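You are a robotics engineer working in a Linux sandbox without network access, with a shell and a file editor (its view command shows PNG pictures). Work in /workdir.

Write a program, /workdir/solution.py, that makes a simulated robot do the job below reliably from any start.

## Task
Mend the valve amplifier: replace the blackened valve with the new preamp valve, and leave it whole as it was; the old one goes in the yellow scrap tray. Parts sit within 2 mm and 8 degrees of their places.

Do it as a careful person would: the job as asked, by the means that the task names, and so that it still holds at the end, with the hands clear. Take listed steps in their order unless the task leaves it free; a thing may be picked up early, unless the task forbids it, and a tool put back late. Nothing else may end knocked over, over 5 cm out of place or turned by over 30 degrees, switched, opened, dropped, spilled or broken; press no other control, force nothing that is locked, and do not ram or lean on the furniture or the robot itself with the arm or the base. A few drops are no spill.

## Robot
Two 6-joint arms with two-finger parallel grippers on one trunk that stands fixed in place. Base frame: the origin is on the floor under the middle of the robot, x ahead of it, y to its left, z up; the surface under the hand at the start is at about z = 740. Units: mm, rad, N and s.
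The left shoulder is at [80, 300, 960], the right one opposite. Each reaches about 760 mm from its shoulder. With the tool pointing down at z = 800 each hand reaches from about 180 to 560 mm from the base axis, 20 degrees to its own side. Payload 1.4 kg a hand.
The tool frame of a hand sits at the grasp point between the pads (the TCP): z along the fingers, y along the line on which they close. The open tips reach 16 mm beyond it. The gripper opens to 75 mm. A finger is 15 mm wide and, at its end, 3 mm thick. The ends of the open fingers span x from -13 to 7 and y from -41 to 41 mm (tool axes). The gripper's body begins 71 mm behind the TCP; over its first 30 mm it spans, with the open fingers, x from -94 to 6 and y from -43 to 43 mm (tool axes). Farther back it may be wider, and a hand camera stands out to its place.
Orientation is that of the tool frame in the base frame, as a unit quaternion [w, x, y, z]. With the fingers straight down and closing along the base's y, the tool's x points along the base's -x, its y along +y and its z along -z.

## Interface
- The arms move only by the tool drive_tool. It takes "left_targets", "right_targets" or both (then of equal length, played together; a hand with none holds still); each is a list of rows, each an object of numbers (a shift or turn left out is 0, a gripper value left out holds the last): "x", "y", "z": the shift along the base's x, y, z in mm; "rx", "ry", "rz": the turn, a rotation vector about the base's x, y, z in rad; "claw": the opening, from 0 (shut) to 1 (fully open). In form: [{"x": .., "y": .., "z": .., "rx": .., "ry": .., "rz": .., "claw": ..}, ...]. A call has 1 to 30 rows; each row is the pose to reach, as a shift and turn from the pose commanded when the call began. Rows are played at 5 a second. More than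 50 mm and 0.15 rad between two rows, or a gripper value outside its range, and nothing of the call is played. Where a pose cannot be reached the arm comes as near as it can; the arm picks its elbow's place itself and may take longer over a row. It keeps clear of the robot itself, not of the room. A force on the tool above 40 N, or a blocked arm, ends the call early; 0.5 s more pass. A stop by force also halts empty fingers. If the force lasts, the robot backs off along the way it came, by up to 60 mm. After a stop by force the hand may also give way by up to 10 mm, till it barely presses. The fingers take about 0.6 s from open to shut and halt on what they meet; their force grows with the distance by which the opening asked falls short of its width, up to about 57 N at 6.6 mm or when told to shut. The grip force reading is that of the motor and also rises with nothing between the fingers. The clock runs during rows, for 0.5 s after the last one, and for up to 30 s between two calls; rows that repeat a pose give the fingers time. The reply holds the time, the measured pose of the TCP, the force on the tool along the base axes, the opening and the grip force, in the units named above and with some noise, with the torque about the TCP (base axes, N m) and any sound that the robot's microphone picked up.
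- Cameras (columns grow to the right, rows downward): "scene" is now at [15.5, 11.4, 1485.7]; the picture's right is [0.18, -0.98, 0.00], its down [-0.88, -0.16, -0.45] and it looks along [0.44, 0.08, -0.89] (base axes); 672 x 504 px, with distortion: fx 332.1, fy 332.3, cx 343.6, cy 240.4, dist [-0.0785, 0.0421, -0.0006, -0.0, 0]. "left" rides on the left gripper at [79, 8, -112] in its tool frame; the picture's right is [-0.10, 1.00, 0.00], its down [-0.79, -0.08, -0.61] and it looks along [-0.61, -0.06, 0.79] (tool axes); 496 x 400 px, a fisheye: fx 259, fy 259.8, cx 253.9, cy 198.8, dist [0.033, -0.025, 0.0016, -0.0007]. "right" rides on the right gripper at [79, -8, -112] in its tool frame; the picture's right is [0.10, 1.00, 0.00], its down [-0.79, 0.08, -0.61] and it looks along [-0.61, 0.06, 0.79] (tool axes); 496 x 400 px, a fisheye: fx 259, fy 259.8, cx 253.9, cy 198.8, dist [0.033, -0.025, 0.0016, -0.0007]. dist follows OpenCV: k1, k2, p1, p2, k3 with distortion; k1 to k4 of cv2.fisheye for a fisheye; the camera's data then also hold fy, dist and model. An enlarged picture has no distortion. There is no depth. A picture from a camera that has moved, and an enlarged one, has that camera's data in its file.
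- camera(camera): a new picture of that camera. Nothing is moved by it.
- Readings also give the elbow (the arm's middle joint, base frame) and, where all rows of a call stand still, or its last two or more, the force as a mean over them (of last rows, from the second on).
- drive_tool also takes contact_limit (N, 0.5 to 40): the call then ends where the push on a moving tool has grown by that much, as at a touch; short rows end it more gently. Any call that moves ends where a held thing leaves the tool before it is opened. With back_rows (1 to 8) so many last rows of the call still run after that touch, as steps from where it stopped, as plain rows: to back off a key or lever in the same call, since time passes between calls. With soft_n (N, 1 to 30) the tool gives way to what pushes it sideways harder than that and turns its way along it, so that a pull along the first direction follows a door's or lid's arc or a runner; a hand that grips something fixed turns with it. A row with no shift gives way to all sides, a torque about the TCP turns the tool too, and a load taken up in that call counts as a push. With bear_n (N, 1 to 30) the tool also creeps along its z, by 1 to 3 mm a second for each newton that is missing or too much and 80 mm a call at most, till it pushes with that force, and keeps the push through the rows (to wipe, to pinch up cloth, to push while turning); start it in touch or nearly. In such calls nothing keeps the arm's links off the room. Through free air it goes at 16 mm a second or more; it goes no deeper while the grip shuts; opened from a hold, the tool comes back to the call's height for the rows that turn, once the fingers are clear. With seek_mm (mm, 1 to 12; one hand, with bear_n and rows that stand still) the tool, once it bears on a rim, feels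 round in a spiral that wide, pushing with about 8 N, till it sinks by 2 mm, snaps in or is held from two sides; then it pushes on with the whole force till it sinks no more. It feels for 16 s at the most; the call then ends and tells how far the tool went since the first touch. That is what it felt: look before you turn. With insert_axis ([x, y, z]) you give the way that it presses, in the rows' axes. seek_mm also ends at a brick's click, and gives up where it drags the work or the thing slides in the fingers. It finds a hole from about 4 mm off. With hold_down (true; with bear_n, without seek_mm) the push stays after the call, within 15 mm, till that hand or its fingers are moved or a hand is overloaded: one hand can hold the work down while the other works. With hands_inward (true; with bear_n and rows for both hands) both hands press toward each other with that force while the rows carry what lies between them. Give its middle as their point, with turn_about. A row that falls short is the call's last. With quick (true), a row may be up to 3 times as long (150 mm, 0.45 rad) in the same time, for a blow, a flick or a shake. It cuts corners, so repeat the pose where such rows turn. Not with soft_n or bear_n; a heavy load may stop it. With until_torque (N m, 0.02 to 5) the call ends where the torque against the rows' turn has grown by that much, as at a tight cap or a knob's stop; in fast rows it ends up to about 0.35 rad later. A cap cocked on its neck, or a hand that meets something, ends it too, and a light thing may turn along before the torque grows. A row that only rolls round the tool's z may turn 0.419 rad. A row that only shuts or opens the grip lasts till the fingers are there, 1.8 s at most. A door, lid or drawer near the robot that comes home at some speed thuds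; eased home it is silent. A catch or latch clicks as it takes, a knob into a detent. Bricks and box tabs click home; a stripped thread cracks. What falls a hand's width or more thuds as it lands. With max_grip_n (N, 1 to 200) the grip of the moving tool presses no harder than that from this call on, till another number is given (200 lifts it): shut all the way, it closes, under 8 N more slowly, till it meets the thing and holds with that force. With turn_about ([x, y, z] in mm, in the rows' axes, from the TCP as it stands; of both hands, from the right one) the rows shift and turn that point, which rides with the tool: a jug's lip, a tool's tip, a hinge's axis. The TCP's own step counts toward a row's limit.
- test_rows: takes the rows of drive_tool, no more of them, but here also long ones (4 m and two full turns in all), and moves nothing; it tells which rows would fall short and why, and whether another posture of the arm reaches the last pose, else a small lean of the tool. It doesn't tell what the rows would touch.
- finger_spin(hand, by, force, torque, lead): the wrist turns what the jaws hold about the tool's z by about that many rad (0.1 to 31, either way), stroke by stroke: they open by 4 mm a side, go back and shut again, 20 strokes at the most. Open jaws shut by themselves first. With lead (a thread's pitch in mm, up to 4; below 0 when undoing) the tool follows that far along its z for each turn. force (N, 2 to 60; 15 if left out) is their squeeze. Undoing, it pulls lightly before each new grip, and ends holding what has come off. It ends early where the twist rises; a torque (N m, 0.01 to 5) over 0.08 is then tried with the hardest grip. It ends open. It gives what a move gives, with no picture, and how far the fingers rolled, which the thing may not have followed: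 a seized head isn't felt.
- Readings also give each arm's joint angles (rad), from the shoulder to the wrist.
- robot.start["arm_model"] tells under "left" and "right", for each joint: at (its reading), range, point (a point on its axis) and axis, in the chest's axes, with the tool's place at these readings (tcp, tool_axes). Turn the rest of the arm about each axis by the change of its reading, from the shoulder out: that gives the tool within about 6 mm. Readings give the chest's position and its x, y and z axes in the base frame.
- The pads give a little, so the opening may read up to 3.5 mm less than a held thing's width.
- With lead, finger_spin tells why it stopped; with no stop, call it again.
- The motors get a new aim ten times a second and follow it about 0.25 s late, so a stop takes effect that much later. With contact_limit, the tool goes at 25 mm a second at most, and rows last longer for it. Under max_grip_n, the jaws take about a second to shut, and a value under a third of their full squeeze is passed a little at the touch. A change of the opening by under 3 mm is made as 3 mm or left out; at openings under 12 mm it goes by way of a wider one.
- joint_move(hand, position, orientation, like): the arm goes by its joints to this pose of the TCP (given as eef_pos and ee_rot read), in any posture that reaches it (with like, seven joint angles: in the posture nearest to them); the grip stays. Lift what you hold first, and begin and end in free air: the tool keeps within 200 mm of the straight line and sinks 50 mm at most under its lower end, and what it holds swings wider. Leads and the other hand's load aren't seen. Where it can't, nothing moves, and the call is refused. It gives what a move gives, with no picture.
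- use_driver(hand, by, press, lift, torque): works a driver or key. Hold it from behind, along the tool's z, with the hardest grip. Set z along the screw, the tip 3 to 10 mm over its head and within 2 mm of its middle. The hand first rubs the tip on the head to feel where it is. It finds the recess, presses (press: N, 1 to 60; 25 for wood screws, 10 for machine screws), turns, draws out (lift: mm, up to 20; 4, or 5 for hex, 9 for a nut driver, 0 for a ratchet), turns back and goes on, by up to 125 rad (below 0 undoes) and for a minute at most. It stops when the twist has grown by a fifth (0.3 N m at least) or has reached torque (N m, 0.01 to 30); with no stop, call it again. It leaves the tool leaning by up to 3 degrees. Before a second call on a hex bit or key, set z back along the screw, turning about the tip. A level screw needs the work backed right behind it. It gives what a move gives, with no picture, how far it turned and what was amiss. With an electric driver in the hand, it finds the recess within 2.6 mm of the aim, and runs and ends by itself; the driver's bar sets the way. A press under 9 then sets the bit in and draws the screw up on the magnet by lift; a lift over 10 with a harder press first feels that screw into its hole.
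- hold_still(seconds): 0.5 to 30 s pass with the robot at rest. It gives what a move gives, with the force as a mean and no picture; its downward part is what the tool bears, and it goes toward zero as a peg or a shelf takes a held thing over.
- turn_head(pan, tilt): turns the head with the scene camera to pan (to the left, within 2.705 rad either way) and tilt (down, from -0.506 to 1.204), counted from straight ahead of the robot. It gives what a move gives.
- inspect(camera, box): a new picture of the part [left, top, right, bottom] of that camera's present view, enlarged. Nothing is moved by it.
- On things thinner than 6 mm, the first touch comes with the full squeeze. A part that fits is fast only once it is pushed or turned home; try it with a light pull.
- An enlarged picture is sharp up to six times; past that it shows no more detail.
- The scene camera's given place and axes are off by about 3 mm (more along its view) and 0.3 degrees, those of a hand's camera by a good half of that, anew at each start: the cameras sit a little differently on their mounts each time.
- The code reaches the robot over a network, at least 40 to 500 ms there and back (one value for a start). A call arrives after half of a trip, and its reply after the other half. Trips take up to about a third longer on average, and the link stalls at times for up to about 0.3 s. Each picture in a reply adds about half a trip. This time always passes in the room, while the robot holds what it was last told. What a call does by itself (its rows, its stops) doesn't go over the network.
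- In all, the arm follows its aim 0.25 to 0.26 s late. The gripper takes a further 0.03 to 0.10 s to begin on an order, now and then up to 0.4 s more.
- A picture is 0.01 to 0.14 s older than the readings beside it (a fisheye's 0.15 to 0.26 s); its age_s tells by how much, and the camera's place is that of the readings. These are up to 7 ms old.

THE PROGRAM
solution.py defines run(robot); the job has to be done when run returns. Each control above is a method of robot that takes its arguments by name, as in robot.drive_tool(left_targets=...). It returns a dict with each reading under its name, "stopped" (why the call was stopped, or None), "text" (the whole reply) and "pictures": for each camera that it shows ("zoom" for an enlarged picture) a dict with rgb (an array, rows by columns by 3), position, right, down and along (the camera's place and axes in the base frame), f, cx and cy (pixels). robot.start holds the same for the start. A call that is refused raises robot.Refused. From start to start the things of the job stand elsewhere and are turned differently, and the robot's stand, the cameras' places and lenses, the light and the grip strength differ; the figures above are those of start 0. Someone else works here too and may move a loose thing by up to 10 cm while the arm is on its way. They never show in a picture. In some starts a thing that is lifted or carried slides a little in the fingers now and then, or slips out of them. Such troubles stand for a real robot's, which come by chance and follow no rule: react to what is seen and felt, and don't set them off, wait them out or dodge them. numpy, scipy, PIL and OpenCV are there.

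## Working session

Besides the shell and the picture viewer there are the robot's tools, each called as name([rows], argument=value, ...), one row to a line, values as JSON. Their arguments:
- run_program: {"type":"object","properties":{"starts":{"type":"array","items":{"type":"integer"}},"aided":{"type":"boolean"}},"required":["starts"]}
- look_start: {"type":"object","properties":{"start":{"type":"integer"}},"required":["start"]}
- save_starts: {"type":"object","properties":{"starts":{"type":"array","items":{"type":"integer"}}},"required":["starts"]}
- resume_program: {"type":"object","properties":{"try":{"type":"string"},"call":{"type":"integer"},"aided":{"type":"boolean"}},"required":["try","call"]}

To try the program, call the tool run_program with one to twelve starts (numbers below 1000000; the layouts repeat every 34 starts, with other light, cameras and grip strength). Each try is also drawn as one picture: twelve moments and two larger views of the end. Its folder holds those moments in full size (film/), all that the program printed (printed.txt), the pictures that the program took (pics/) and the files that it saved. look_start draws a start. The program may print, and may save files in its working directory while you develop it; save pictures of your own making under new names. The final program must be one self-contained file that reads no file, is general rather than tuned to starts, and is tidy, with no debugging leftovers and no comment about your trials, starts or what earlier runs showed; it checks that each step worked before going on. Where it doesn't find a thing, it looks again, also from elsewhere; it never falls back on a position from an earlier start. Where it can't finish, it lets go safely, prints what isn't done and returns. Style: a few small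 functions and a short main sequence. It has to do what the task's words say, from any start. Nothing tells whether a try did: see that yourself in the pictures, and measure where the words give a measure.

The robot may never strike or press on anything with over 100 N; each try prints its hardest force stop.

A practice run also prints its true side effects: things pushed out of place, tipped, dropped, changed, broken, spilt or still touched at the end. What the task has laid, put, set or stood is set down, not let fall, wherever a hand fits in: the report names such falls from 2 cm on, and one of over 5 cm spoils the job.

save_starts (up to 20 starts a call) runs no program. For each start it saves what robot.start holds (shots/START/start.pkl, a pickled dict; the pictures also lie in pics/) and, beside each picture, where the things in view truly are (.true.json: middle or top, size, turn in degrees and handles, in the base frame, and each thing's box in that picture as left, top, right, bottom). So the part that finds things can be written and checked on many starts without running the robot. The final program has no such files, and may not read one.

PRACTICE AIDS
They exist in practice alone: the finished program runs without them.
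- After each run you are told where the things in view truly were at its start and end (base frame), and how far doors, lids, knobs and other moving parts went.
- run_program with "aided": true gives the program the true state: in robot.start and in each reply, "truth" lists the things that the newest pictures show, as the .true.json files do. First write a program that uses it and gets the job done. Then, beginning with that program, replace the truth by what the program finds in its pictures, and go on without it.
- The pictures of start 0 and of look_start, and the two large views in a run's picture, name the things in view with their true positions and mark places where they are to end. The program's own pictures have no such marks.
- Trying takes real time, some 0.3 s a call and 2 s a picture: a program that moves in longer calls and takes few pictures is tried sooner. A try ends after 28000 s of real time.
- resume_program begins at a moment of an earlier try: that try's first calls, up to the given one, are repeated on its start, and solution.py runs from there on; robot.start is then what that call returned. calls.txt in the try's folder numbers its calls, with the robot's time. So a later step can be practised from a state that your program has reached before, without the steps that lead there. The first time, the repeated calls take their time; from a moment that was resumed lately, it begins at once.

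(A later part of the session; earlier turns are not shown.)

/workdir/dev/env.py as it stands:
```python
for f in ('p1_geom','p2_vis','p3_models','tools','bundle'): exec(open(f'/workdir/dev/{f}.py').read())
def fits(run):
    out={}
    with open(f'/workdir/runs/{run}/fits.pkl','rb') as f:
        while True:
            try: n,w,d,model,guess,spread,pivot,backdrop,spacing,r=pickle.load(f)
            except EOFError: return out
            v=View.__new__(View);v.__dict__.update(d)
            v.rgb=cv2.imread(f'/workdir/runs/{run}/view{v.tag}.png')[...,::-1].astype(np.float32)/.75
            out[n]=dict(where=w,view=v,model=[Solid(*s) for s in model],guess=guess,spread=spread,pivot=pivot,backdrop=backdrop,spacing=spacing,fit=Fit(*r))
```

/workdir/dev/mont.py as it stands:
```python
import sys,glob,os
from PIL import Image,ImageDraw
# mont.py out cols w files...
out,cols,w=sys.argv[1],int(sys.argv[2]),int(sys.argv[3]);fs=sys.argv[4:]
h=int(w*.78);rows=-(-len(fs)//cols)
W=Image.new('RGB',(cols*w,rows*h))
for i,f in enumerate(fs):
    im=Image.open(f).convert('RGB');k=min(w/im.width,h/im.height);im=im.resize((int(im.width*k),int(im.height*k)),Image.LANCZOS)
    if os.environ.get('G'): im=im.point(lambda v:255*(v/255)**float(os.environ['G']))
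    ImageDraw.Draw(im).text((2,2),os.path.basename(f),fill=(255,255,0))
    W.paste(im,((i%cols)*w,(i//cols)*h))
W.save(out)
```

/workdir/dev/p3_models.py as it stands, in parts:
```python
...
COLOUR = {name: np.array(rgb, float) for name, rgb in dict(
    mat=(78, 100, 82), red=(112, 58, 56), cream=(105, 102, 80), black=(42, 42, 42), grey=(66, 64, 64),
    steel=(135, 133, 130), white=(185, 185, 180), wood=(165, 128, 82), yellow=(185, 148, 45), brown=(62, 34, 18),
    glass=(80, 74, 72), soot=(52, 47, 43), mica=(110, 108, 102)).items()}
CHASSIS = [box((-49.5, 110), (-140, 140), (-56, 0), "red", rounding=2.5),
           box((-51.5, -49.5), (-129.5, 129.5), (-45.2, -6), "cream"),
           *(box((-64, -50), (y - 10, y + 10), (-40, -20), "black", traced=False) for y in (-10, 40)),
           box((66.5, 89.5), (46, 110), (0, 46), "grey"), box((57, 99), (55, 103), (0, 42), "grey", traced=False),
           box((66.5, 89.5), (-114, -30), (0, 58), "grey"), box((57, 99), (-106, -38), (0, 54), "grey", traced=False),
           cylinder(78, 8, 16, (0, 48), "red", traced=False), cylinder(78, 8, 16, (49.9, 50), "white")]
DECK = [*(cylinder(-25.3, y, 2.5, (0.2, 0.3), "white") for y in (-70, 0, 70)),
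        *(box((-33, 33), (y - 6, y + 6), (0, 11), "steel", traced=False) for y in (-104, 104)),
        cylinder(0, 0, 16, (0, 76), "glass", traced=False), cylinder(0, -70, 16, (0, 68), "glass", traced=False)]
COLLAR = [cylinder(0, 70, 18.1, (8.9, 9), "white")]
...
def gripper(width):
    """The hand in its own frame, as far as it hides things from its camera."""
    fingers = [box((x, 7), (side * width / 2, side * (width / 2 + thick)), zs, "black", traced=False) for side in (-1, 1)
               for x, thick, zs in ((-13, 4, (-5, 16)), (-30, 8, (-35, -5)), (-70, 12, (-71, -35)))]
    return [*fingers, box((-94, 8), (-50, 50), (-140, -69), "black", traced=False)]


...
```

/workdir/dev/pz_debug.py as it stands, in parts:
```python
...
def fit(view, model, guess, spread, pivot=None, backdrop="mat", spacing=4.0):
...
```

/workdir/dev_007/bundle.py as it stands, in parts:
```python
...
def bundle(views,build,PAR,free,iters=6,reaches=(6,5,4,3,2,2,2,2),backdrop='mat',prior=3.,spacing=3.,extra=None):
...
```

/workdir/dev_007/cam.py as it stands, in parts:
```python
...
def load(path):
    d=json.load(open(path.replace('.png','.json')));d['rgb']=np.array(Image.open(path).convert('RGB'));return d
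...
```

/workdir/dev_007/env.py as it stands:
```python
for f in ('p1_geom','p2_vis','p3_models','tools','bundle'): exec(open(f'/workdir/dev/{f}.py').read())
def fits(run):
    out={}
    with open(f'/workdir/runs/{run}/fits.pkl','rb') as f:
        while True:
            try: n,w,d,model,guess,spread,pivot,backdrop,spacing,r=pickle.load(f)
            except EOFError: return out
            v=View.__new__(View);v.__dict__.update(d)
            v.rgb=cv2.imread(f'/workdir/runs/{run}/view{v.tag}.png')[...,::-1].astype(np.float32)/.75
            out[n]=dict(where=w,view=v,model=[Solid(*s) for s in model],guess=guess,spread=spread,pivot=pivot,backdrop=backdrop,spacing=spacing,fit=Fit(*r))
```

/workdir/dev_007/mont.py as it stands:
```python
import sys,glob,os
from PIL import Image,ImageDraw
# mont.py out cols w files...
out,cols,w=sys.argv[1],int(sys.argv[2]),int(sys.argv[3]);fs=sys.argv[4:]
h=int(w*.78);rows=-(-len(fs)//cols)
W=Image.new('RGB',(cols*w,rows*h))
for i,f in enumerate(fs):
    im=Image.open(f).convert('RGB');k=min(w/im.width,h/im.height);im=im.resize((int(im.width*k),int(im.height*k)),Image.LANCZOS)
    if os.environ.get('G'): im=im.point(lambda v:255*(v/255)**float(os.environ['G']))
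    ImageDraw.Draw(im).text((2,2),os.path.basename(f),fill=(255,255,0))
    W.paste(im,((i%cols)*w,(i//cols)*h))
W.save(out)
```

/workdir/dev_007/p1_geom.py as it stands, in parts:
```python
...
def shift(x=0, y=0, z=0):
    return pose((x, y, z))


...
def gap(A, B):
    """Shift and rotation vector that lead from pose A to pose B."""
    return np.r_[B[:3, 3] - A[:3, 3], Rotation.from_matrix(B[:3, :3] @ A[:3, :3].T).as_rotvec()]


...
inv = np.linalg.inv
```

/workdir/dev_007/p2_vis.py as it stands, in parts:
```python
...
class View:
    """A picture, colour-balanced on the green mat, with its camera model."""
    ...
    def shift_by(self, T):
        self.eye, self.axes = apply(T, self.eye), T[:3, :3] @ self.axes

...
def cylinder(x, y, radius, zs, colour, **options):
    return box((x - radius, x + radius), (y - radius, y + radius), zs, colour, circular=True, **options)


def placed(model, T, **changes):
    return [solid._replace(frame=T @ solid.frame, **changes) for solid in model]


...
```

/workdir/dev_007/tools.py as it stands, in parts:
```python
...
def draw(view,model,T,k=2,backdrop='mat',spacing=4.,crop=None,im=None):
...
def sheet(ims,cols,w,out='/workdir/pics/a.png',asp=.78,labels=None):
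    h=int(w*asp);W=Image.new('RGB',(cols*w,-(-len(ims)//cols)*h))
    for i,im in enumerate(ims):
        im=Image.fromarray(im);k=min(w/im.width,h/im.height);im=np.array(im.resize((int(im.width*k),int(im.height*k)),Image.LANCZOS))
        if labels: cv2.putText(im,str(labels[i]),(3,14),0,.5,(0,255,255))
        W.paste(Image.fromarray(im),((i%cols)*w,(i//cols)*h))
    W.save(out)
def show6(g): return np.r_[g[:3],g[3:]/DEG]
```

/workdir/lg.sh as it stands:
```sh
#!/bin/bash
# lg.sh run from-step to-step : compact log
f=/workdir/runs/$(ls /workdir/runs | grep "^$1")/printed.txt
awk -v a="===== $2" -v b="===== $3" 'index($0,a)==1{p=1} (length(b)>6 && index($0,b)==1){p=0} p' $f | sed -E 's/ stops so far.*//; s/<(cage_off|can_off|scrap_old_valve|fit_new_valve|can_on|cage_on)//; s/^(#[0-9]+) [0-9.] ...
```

View /workdir/runs/012_start0/film.png

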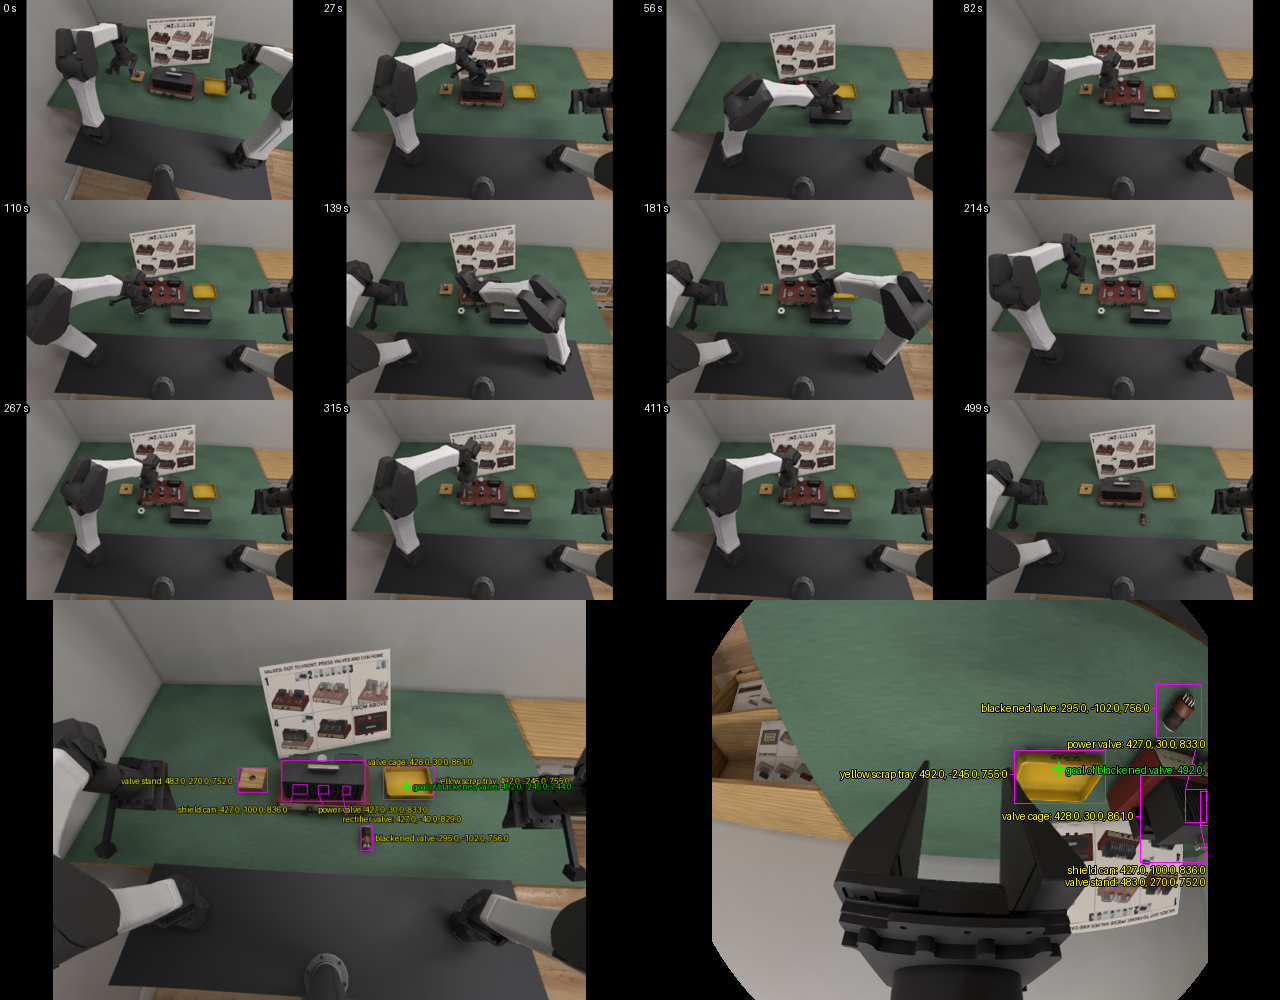

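```bash
cd /workdir && ./lg.sh 012 fit_new cage_on | grep -v -e 'move<lift' -e 'travel' | sed -E 's/cmd \[[^]]*\] //; s/ w [0-9.]+ [0-9.]+//; s/short \[[^]]*\] //' | awk '/^#/{sub(/^#[0-9]+ l /,""); gsub(/move<|<take/,""); printf "%s | ", $0; next} {sub(/\[[^]]*\] d /,"d "); print}' | cut -c1-900
```

```text
===== fit_new_valve after call 94
 truth blackened [358, -103, 833] 44 154
 fit21 find d [-2.3 1.1 0.9 0. 0. 4.7] share 0.94 n 75
 fit22 find d [-2.3 1.1 0.9 0. 0. -4.3] share 0.94 n 75
 fit23 find d [-2.2 1.2 0.7 0. 0. 13.7] share 0.94 n 75
 fit24 anchor<see<take d [4. 8.5 -12.7 2.3 -1.2 0.1] share 0.82 n 175
 fit25 see<take d [-5.1 0.7 4. -0.2 -0.1 0.2] share 0.89 n 115
settle [484.3 270.2 832.8] F [0.3 -0.5 2.1] |  fit26 anchor<see<take d [0.6 -1.9 1.6 -0.9 -0.2 0.3] share 0.71 n 129
 fit27 see<take d [0.6 0.8 1.6 0.6 -0. -0.4] share 0.90 n 122
settle [482.5 272.7 810.1] F [-1.2 -0.4 1.1] | set_opening [484.4 274. 810.3] F [-4. 0.1 0.5] |  truth preamp [483, 270, 784] 0 0; stand [483, 270, 752] 0 0
 fit28 anchor<see<take d [0.1 -0.1 -0. 0.7 0.3 -0. ] share 0.64 n 105
 fit29 see<take d [0.2 0.1 -2.9 -1.2 -0.3 0. ] share 0.80 n 103
 truth preamp [429, 109, 856] 0 3
 fit30 anchor d [-1.8 -7.5 5.3 -1.9 0.6 0.4] share 0.88 n 299
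settle [432. 103. 868.7] F [1.5 -1.3 0.5] | settle [431.4 100.6 868.6] F [2.3 -2.5 -0.6] | settle [429.9 99.9 869.8] F [4. -3.6 -0.2] | settle [431. 100.5 870.4] F [-0.3 0.3 -1.6] |  truth preamp [429, 100, 846] 0 1
 fit31 fit_new_valve d [1.6 0.6 -0.9 0.5 -0.5 0. ] share 0.65 n 101
 truth preamp [432, 99, 849] 0 1
 fit32 anchor d [0.7 -2.1 2.2 -0.3 -0.2 -0.4] share 0.85 n 291
settle [432. 100.3 870.3] F [-2.4 2.5 -0.5] | settle [431.3 99.7 869. ] F [-2.5 0.8 0.3] | settle [429.4 98.9 866. ] F [0.3 -0.1 -0.2] | settle [428.8 100.6 865.2] F [-1.1 0.3 -0.5] | settle [428.9 101.6 865.7] F [4.5 -2.7 0.2] | settle [431.7 100.4 868.2] F [4.1 -2.4 0.1] | settle [429.6 101.4 866.6] F [4.2 -2.6 -1.1] | lower [429. 101.2 863.8] F [2.3 -1.6 0.3] | lower [429.9 100.9 862.3] F [-1.8 1.2 1.4] | lower [429.8 100.2 859.2] F [1.6 -1.4 4.1] | lower [429.9 100.3 858.1] F [-0.4 -0.7 12.8] | height 12.90311348583316
move [431.6 100.2 868.4] F [0. -0.1 -1.9] |  truth preamp [431, 98, 847] 0 1
 fit33 anchor d [-1.5 1.2 -0.7 0.1 0.2 0.1] share 0.87 n 291
settle [431.6 99. 872.5] F [3.8 -1.9 -1.2] | settle [430.5 100.9 871.9] F [1.7 -1.1 -1.6] |  truth preamp [428, 100, 850] 0 1
 fit34 fit_new_valve d [-0.3 0.4 0.1 -0.1 -0.2 -0.2] share 0.63 n 100
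 fit35 anchor d [-0. 0.6 -0.4 0. 0. 0. ] share 0.86 n 295
settle [428.2 101.9 869.1] F [-1.4 1.1 0.6] | settle [429.1 100.5 865.7] F [-3.7 2.8 -0.6] | settle [431.1 100.5 866.8] F [2.6 -0.8 0.3] | lower [431.1 101.4 864.4] F [1.2 -1.2 0.5] | lower [431.9 100.2 862.5] F [0. -0.2 1.5] | lower [431.2 100.3 858.4] F [0.1 0.1 2.5] | lower [430.3 100.7 855. ] F [0.1 -0.2 0.3] | lower [430. 100. 851.2] F [0. -0.6 1.8] | lower [429.8 100. 847.9] F [-1.2 0.5 1.6] | lower [430. 100. 846.1] F [-2.7 0.8 7.3] | height 1.0672698525169153
press [429.8 100.2 845.5] F [-2.5 0.5 13.2] | press [430.4 100.7 844.7] F [-5.9 3. 15.8] | press [429.2 100.1 843.3] F [-4.8 1.5 21.2] heard: snap | let_go [429.5 100. 845.3] F [-4.4 2.3 5.8] | set_opening<let_go [430.3 99.3 844.2] F [-3. 0.1 -0.2] | let_go [433. 97.6 912.3] F [0.9 0.6 -2.4] | ===== can_on after call 152
 truth preamp [427, 100, 824] 0 0
 fit36 find d [-1.1 1.3 0. 0. 0. 0. ] share 1.00 n 51
 fit37 anchor<see<take d [0. -1. -2.8 0.2 0.1 -0.4] share 0.79 n 251
 fit38 see<take d [-1.3 -3.4 -1.9 0. 0. 0. ] share 0.69 n 34
settle [319.4 136.2 814.5] F [-0.2 0.5 1.6] | settle [318.4 137.2 810.4] F [-2.8 1.1 1.4] |  fit39 anchor<see<take d [-1. -1.1 -0.1 -0.2 0.2 -0. ] share 0.68 n 188
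 fit40 see<take d [0.1 -0.1 0.7 0. 0. 0. ] share 0.88 n 43
settle [317.1 136.7 787.1] F [-0.6 0.5 1.7] | set_opening [317.9 137.3 787.1] F [0.9 -0.5 0.4] |  truth shield [314, 140, 773] -72 0
 fit41 anchor<see<take d [0.7 -0.6 -0.4 0. 0.2 -0. ] share 0.69 n 160
 fit42 see<take d [-1.7 0.6 1.2 0. 0. 0. ] share 0.84 n 37
 truth shield [421, 101, 909] -2 1
 fit43 anchor d [1. 1.5 1.3 0. -0.4 0.3] share 0.92 n 260
 fit44 can_on d [-0.7 -1.4 -0.7 -0. -0.2 0. ] share 0.64 n 50
settle [430.5 101.7 919.1] F [0.7 -0.4 1.5] |  truth shield [423, 100, 905] -1 1
 fit45 anchor d [0.8 1.4 0.5 0. -0.1 0.1] share 0.90 n 250
 fit46 can_on d [0.4 -0.4 0.5 -0.3 0. 0. ] share 0.62 n 50
settle [431. 100.9 915.9] F [2.7 -1.5 0.8] |  truth shield [424, 100, 902] -1 1
lower [431.4 101.1 913.3] F [1.4 -1.5 2.1] | lower [431.9 102.9 909.1] F [-3.7 2.1 0.4] | lower [431.8 102.6 907.1] F [0.6 -0.3 1.1] | lower [431.7 101.9 903.8] F [-0.4 0.9 1.9] | lower [431.7 101.3 900.2] F [-0.8 -0.1 1.5] | lower [431.7 102.2 896.6] F [-0.7 -0.1 2. ] | lower [431. 101.8 892.4] F [0.1 -0.7 1.7] | lower [431.3 101.4 889.6] F [0.2 1. 1.7] | lower [430.6 101.8 886.7] F [-0.6 0. 1.6] | lower [431.7 100.5 881.8] F [-3.9 1.7 0.2] | lower [431. 101.5 879. ] F [-0.3 -0.1 1.8] | lower [431.9 101.8 875.5] F [-0.7 -0.4 1. ] | lower [431.2 102.1 872. ] F [0. -0.1 2. ] | lower [430.9 102.1 869. ] F [-0.6 0.2 0.4] | lower [430.9 101.5 867.4] F [-0.4 -0.2 10.1] |  truth shield [425, 103, 855] -2 1
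 fit47 anchor d [-1.7 -1.8 -1.1 -0. 0.1 -0.3] share 0.87 n 267
height 19.314692835754954
move [433.5 102.5 911.6] F [0. -0.6 -3.1] |  truth shield [426, 102, 896] -2 0
 fit48 anchor d [0.6 -0.6 2.7 -0.1 -0.1 -0.1] share 0.91 n 268
 fit49 can_on d [0.3 -0.3 0.3 -0.2 -0.2 0. ] share 0.66 n 52
settle [431.1 101.3 920.4] F [-0.2 0.3 -3.1] |  truth shield [424, 101, 908] -2 1
 fit50 anchor d [-0.4 0. -0.7 -0. 0. -0. ] share 0.92 n 249
 fit51 can_on d [0. 0.1 -0.7 -0.1 -0.1 0. ] share 0.65 n 51
settle [429.2 102.4 918.8] F [3.3 -1.2 0.5] | settle [430.6 102.7 919. ] F [-4.3 2.9 0. ] |  truth shield [423, 102, 906] -2 1
lower [430.9 101.2 916.4] F [1. -0.7 0.8] | lower [430. 101.9 911.5] F [0.7 0.3 -0.6] | lower [430. 101.4 908.5] F [-2.5 2.4 -0.5] | lower [431.4 101.2 906.5] F [-1.1 0.2 0.7] | lower [431. 102.1 903.5] F [-0.1 -0.1 1.8] | lower [431. 101.1 899.9] F [-0.2 0. 2.2] | lower [430.5 101.6 896.1] F [-0.4 1. 0.8] | lower [431. 102.1 892.5] F [-0.3 0.2 0.3] | lower [431.5 101.8 888.4] F [0. 0.4 0.7] | lower [431.2 101.4 885.7] F [0.5 0.2 0.6] | lower [429.8 101.5 879.1] F [3. -1.8 -0.2] | lower [432.2 101.1 878. ] F [-0.5 0.5 1.5] | lower [431.5 102.3 874.7] F [-1.1 -0.3 1.8] | lower [431.5 102.4 871. ] F [-0.9 0.3 1.6] | lower [431.1 102. 868.1] F [-0.5 0.1 0.8] | lower [431. 101.6 864.1] F [-1.3 0.5 1.3] | lower [431.2 100.9 861.3] F [-0.5 -0.7 1.6] | lower [431.5 101.3 857.8] F [0. 0.5 0.7] | lower [431.1 101.5 856.1] F [0.7 -0.7 10.4] |  truth shield [424, 101, 844] -2 1
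 fit52 anchor d [0.1 0.3 -1.9 0.1 0.1 0.3] share 0.76 n 244
height 8.123670784046908
move [432.6 102.1 913.3] F [0.5 -0.4 -2.8] |  truth shield [424, 100, 898] -2 1
 fit53 anchor d [1.4 0.9 2.1 -0.1 -0.1 0.1] share 0.92 n 270
 fit54 can_on d [0.3 -0.4 0.2 -0.2 -0.1 0. ] share 0.65 n 51
settle [430. 100.6 919.9] F [0.4 0.3 -2.1] |  truth shield [423, 101, 907] -2 1
 fit55 anchor d [-1.1 -0.8 0. 0. 0.1 -0.2] share 0.92 n 253
 fit56 can_on d [0.1 -0.2 -0.2 -0.2 -0.1 0. ] share 0.65 n 51
settle [431.3 101.4 920.8] F [-2.2 1.7 -1. ] | settle [429.6 103. 918.5] F [1.2 -0.4 0.9] |  truth shield [423, 102, 906] -2 1
lower [429.5 102.9 915.5] F [-0.1 0.4 0.7] | lower [429.8 103.1 911.2] F [1. 0.1 1.1] | lower [430. 103. 908.2] F [0.3 0.2 1.9] | lower [430.5 102. 905.4] F [-0.8 0.1 1.2] | lower [431.4 102.8 900. ] F [0.9 -0.3 1.1] | lower [430.8 102.4 897.3] F [0.8 -0.8 1.3] | lower [430.8 101.7 894.9] F [-0.8 0.7 1.1] | lower [430.8 103.1 888.5] F [3.1 -1.2 0.6] | lower [431.7 101.7 886.8] F [-1.8 2.5 -0.8] | lower [430.9 102.1 884.3] F [1.1 0.1 1.3] | lower [431.4 102.1 881.7] F [-0.6 -1.1 0.8] | lower [430.5 102.5 875.5] F [-1.7 2.3 -0.4] | lower [430.5 101.7 874.1] F [-1.4 0. 1.3] | lower [430.3 102.1 868.9] F [-2.6 1.4 0.8] | lower [430.5 102. 867.3] F [0.8 -1.1 3.3] | lower [430.2 101.6 866.5] F [-0.5 -0.8 11.2] |  truth shield [423, 101, 855] -3 1
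 fit57 anchor d [-0.5 0.3 -2.3 0.1 0.1 0.1] share 0.88 n 272
height 18.89516807643645
move [432.4 101.1 912.3] F [0.9 -0.9 -1.9] | set_opening<let_go [433.6 100.7 913.9] F [1.8 -1.2 -0.5] | let_go [433.3 100.8 983.6] F [-0.8 1.2 -2. ] | 
```

```bash
cd /workdir && R=runs/012_start0; ls $R/pics | grep zoom.png | tr '\n' ' '; Z=($(ls $R/pics/*zoom.png)); G=0.8 python3 dev/mont.py pics/a.png 3 500 ${Z[4]} ${Z[5]} $R/view47.png $R/view52.png $R/view41.png $R/view11.png
```

```text
008_zoom.png 143_zoom.png 162_zoom.png 184_zoom.png 209_zoom.png 233_zoom.png 263_zoom.png 304_zoom.png 306_zoom.png 310_zoom.png 327_zoom.png 
```

View /workdir/pics/a.png

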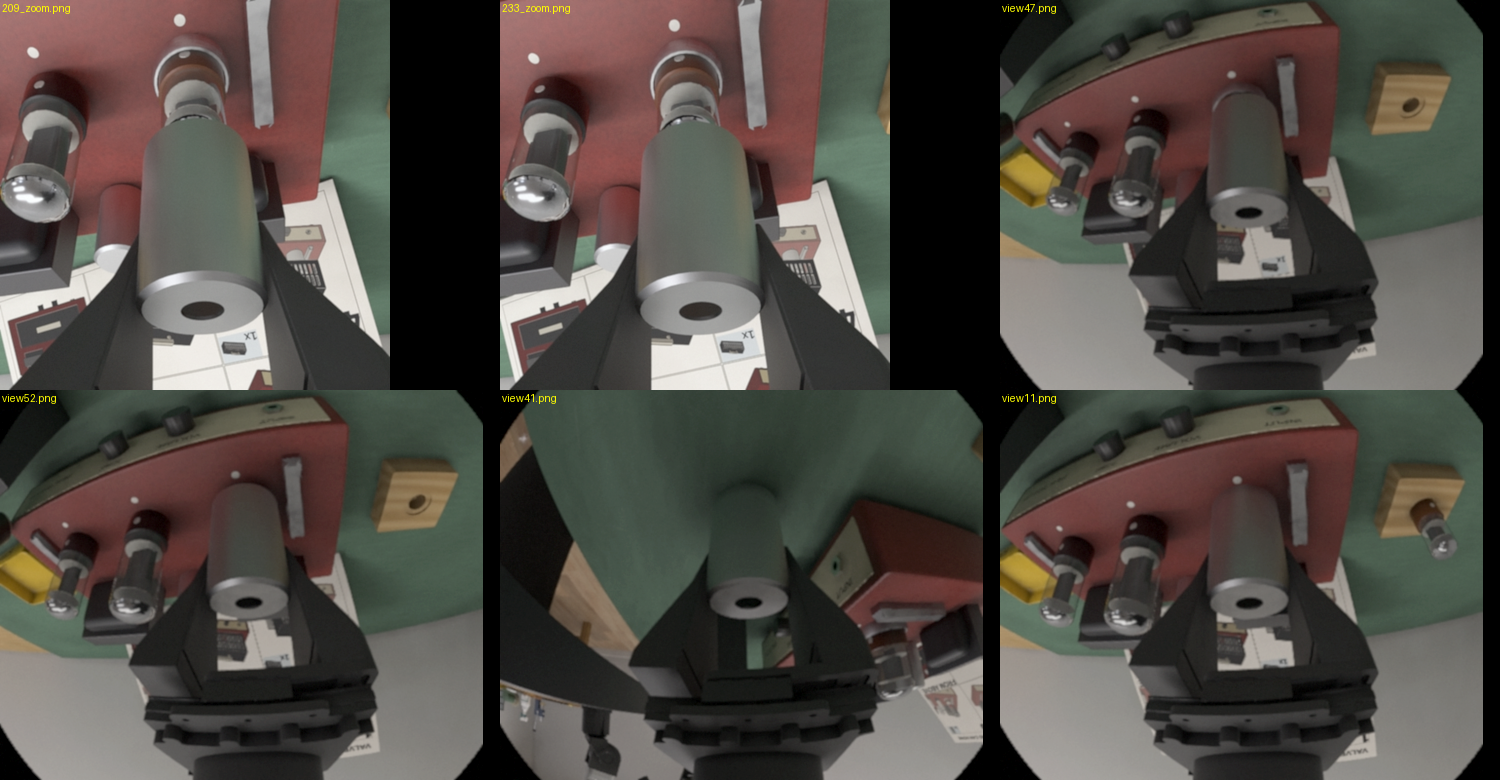

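```bash
cd /workdir && cat > dev/v3.py <<'E'
exec(open('/workdir/dev/env.py').read())
F=fits('012_start0');g=F[43]['view'].gain
COLOUR.update(tin=np.array([88,100,88.]))
amp=F[4]['fit'].pose;off=amp[:3,3]-[427,30,802]
def build(P,st):
    m=[cylinder(0,0,P['r'],(P['z0'],P['h']-.1),'tin'),cylinder(0,0,P['r'],(P['h'],P['h']+.1),'white'),cylinder(0,0,P['tr'],(P['h']+.1,P['th']),'white',traced=False),cylinder(0,0,P['hr'],(P['th'],P['th']+.05),'black')]
    return m+st
P=dict(r=20.5,z0=0,h=63,tr=18.5,th=66,hr=6.8)
views=[]
def hand(v,T,w=40.3):
    # tool from camera
    C=np.eye(4);C[:3,:3]=v.axes;C[:3,3]=v.eye
    K=np.eye(4);K[:3,:3]=Rotation.from_matrix(np.array([[-.1,1,0],[-.79,-.08,-.61],[-.61,-.06,.79]]).T).as_matrix();K[:3,3]=[79,8,-112]
    return placed(gripper(w),inv(T)@C@inv(K))
def anch(n):
    v=F[n]['view'];v.shift_by(F[n]['guess']@inv(F[n]['fit'].pose));return v
for n,tr in((46,(423,100,905)),(51,(424,101,908)),(56,(423,101,907))):
    v=F[n]['view'];v=anch(n-1);T=shift(*(np.array(tr)+off-[0,0,33]));views.append([v,hand(v,T),T])
for n,tr in((47,(425,103,855)),(52,(424,101,844)),(57,(423,101,855)),(9,(427,100,835)),(10,(427,100,835))):
    v=anch(n);T=shift(*(np.array(tr)+off-[0,0,33]));views.append([v,hand(v,T),T])
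for z,tr in((209,(424,100,902)),(233,(423,102,906)),(263,(423,102,906))):
    v=View(load(f'012_start0/pics/{z}_zoom.png'),g);T=shift(*(np.array(tr)+off-[0,0,33]))
    f=fit(v,CHASSIS+DECK+COLLAR,shift(428,20,810),[8,8,8,2,2,2],T[:3,3]-[0,0,60],spacing=2)
    w=sorted(glob.glob('/workdir/runs/012_start0/pics/*left.png'));w=[p for p in w if int(os.path.basename(p)[:3])<z][-1]
    raw=View(load(w),g);n={209:45,233:50,263:55}[z];A=np.eye(4);B=np.eye(4)
    A[:3,:3]=raw.axes;A[:3,3]=raw.eye;B[:3,:3]=F[n]['view'].axes;B[:3,3]=F[n]['view'].eye
    v.shift_by(B@inv(A));views.append([v,hand(views[0][0],views[0][2]),T])
T0=[v[2].copy() for v in views]
for V in views:
    f=fit(V[0],build(P,V[1]),V[2],[1,1,1,1,1,0],V[2][:3,3]+[0,0,33],backdrop='red',spacing=2);V[2]=f.pose
def ex(sig): return [(i,T,sig) for i,T in enumerate(T0)]
P=bundle(views,build,P,['r','z0','h','th','hr'],iters=8,reaches=(4,4,3,3,2,2,2,2),spacing=2.,backdrop='red',extra=ex([.7,.7,.7,.7,.7,.1]))
for V,T in zip(views,T0):print(show6(gap(T@shift(z=33),V[2]@shift(z=33))))
ims=[draw(v,build(P,st),T,3,spacing=2,crop=15,backdrop='red') for v,st,T in [views[i] for i in(0,3,4,7,8,9)]]
sheet(ims,6,260,asp=1.8)
E
python3 dev/v3.py
```

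```text
7 med 0.188 inl 0.812
r=21.17(0.05), z0=-0.82(0.34), h=63.67(0.27), th=65.60(0.26), hr=6.62(0.05)
[ 0.22 -0.55  0.27  0.35  0.34 -0.  ]
[-0.09 -0.32 -0.16  0.65  0.03 -0.  ]
[ 0.11 -0.26 -0.25  0.72  0.1  -0.  ]
[-0.13 -0.16  0.23  0.52  0.16 -0.  ]
[-0.02 -0.51  0.28  0.67  0.45 -0.  ]
[0.47 0.11 0.28 0.72 0.35 0.  ]
[ 0.16 -0.12 -0.47 -0.15  0.04  0.  ]
[ 0.22 -0.13 -0.24  0.03 -0.15 -0.  ]
[ 0.1   0.26  0.68  0.47 -0.12 -0.  ]
[ 0.43  0.44 -0.07  0.84  0.23  0.  ]
[-0.45  0.89 -0.54  1.2   0.23 -0.  ]
```

View /workdir/pics/a.png

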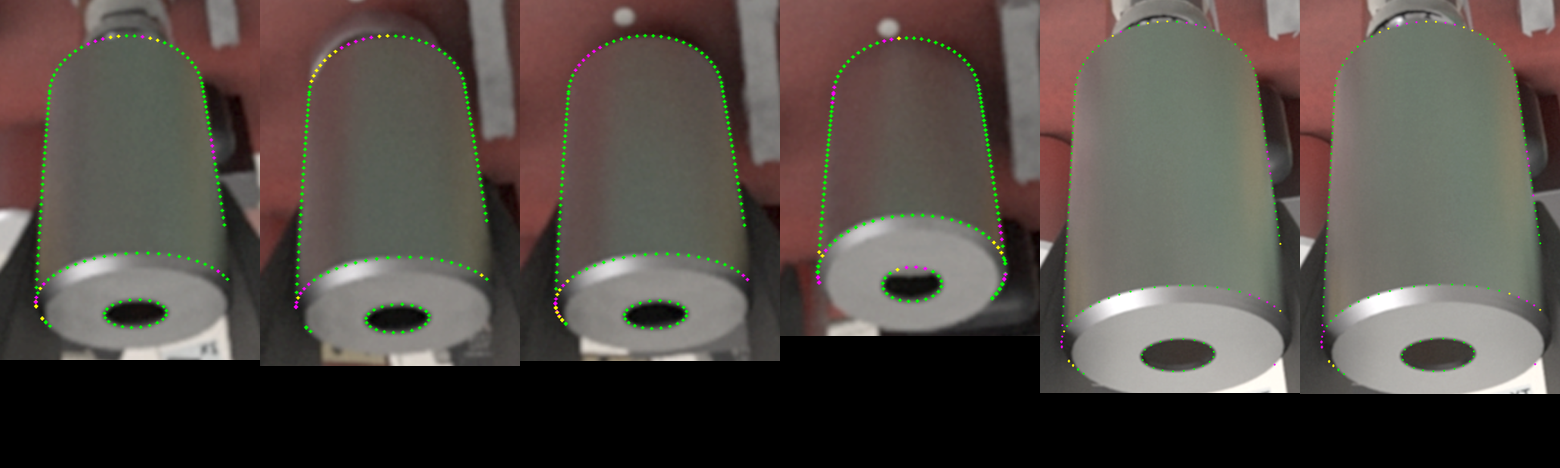

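```bash
cd /workdir && ./lg.sh 012 cage_on | grep -v -e 'move<lift' -e 'travel' -e lower | sed -E 's/cmd \[[^]]*\] //; s/ w [0-9.]+ [0-9.]+//; s/short \[[^]]*\] //' | cut -c1-200 | head -n 36; cat > dev/show.py <<'E'
exec(open('/workdir/dev/env.py').read())
# show.py run cols w n...
run=[d for d in os.listdir('/workdir/runs') if d.startswith(sys.argv[1])][0];F=fits(run);ns=[int(a) for a in sys.argv[4:]]
crop=int(os.environ.get('CROP',0)) or None
sheet([draw(F[n]['view'],F[n]['model'],F[n]['fit'].pose,2,F[n]['backdrop'],F[n]['spacing'],crop) for n in ns],int(sys.argv[2]),int(sys.argv[3]),labels=ns)
E
python3 dev/show.py 012 3 520 61 62 66 67 69 70
```

```text
===== cage_on after call 246
 truth shield [427, 100, 836] -4 0
 fit58 find [309.5 -133.8 740.9 0. 0. 0.5] d [-1.5 -3.3 0.4 0. 0. 0.4] share 0.75 n 172
 fit59 find [309.4 -133.8 741. 0. 0. 0.5] d [3.4 1.7 0.4 0. 0. -7.6] share 0.75 n 171
 fit60 find [309.6 -133.8 740.8 0. 0. 0.4] d [-6.4 -3.3 0.2 0. 0. 8.3] share 0.75 n 172
 fit61 anchor<see<take [429.3 23.7 805.2 -1.8 0.2 1.8] d [-1.4 -6. 2.7 -1.8 0.2 1.7] share 0.86 n 32
 fit62 see<take [301. -142.2 751.4 -1.7 1. 0.3] d [-8.5 -8.4 10.5 -1.7 1. -0.1] share 0.89 n 132
#253 l move<settle<take [304.5 -138.5 891.9] F [-0.4 0.2 1.1]
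 fit63 anchor<see<take [429.1 24.9 809. -0.9 0.3 1.6] d [-1.7 -4.9 6.5 -0.9 0.3 1.5] share 0.73 n 24
 fit64 see<take [297.3 -143.3 751.7 -1.9 1.7 0.1] d [-3.7 -1.2 0.3 -0.1 0.6 -0.3] share 0.90 n 133
#255 l move<settle<take [300.9 -140.6 865.2] F [0.4 0.5 2.4]
#256 l set_opening<take [301. -140.8 865. ] F [-1. 2.6 4.2]
 fit65 anchor<see<take [428.4 44.3 797.2 1.2 0.6 1.6] d [-2.3 14.6 -5.4 1.2 0.6 1.5] share 0.56 n 10
 fit66 see<take [297.3 -143. 751.4 -1.9 2.4 0.2] d [-0. 0.4 -0.3 0. 0.7 0.1] share 0.85 n 111
#262 l move [296.3 -33.8 1019.3] F [1.1 -1.8 -5.9] heard: thud
#263 l move [427.6 29.3 1020.2] F [-4.6 0.7 -6.9]
 truth cage [425, 25, 961] 0 1; blackened [295, -102, 756] 3 93
 fit67 cage_on [430.6 24.1 901.7 -0.5 -1.7 0.4] d [1.1 -5.7 -4.8 0. -1.2 0.1] share 0.64 n 145
#265 l move<settle [432.1 33.3 1016. ] F [-5.3 3.1 -6.3]
 truth cage [428, 29, 957] 0 0
 fit68 cage_on [431.6 28.1 898.3 -0.2 -0.2 -0.1] d [-0.6 -0.9 0.9 -0.1 0. 0. ] share 0.69 n 157
#267 l move<settle [429.9 35.5 961. ] F [0.3 -0.4 -1.8]
#268 l move<settle [430.8 34.1 958. ] F [3.9 -1.4 -2.8]
#269 l move<settle [431.7 33.5 959. ] F [5.9 -1.9 -3.5]
 truth cage [428, 30, 899] 0 0
 fit69 cage_on [431.8 29.5 840.5 -0.4 -0.1 -0.1] d [0.5 1.4 -0.7 -0.1 0.3 0.1] share 0.71 n 162
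#271 l move<settle [430.3 33.3 946.8] F [-2.1 0.1 -3.8]
#272 l move<settle [430.3 32.5 942.6] F [3.1 -0.1 -3.7]
height -2.996988089714364
#282 l let_go [429.9 31.2 919. ] F [-6.5 3.8 -1.8]
#283 l set_opening<let_go [433.6 29.5 921.1] F [-4. 2.4 0.2]
#284 l move<let_go [437.2 28.2 988. ] F [-0.6 0.5 -1.8]
 truth cage [428, 30, 861] 0 0
 fit70 cage_on [431.8 29.8 802. 0.1 -0.4 0.1] d [1.1 0. -0.6 0.1 -0.4 0. ] share 0.82 n 187
```

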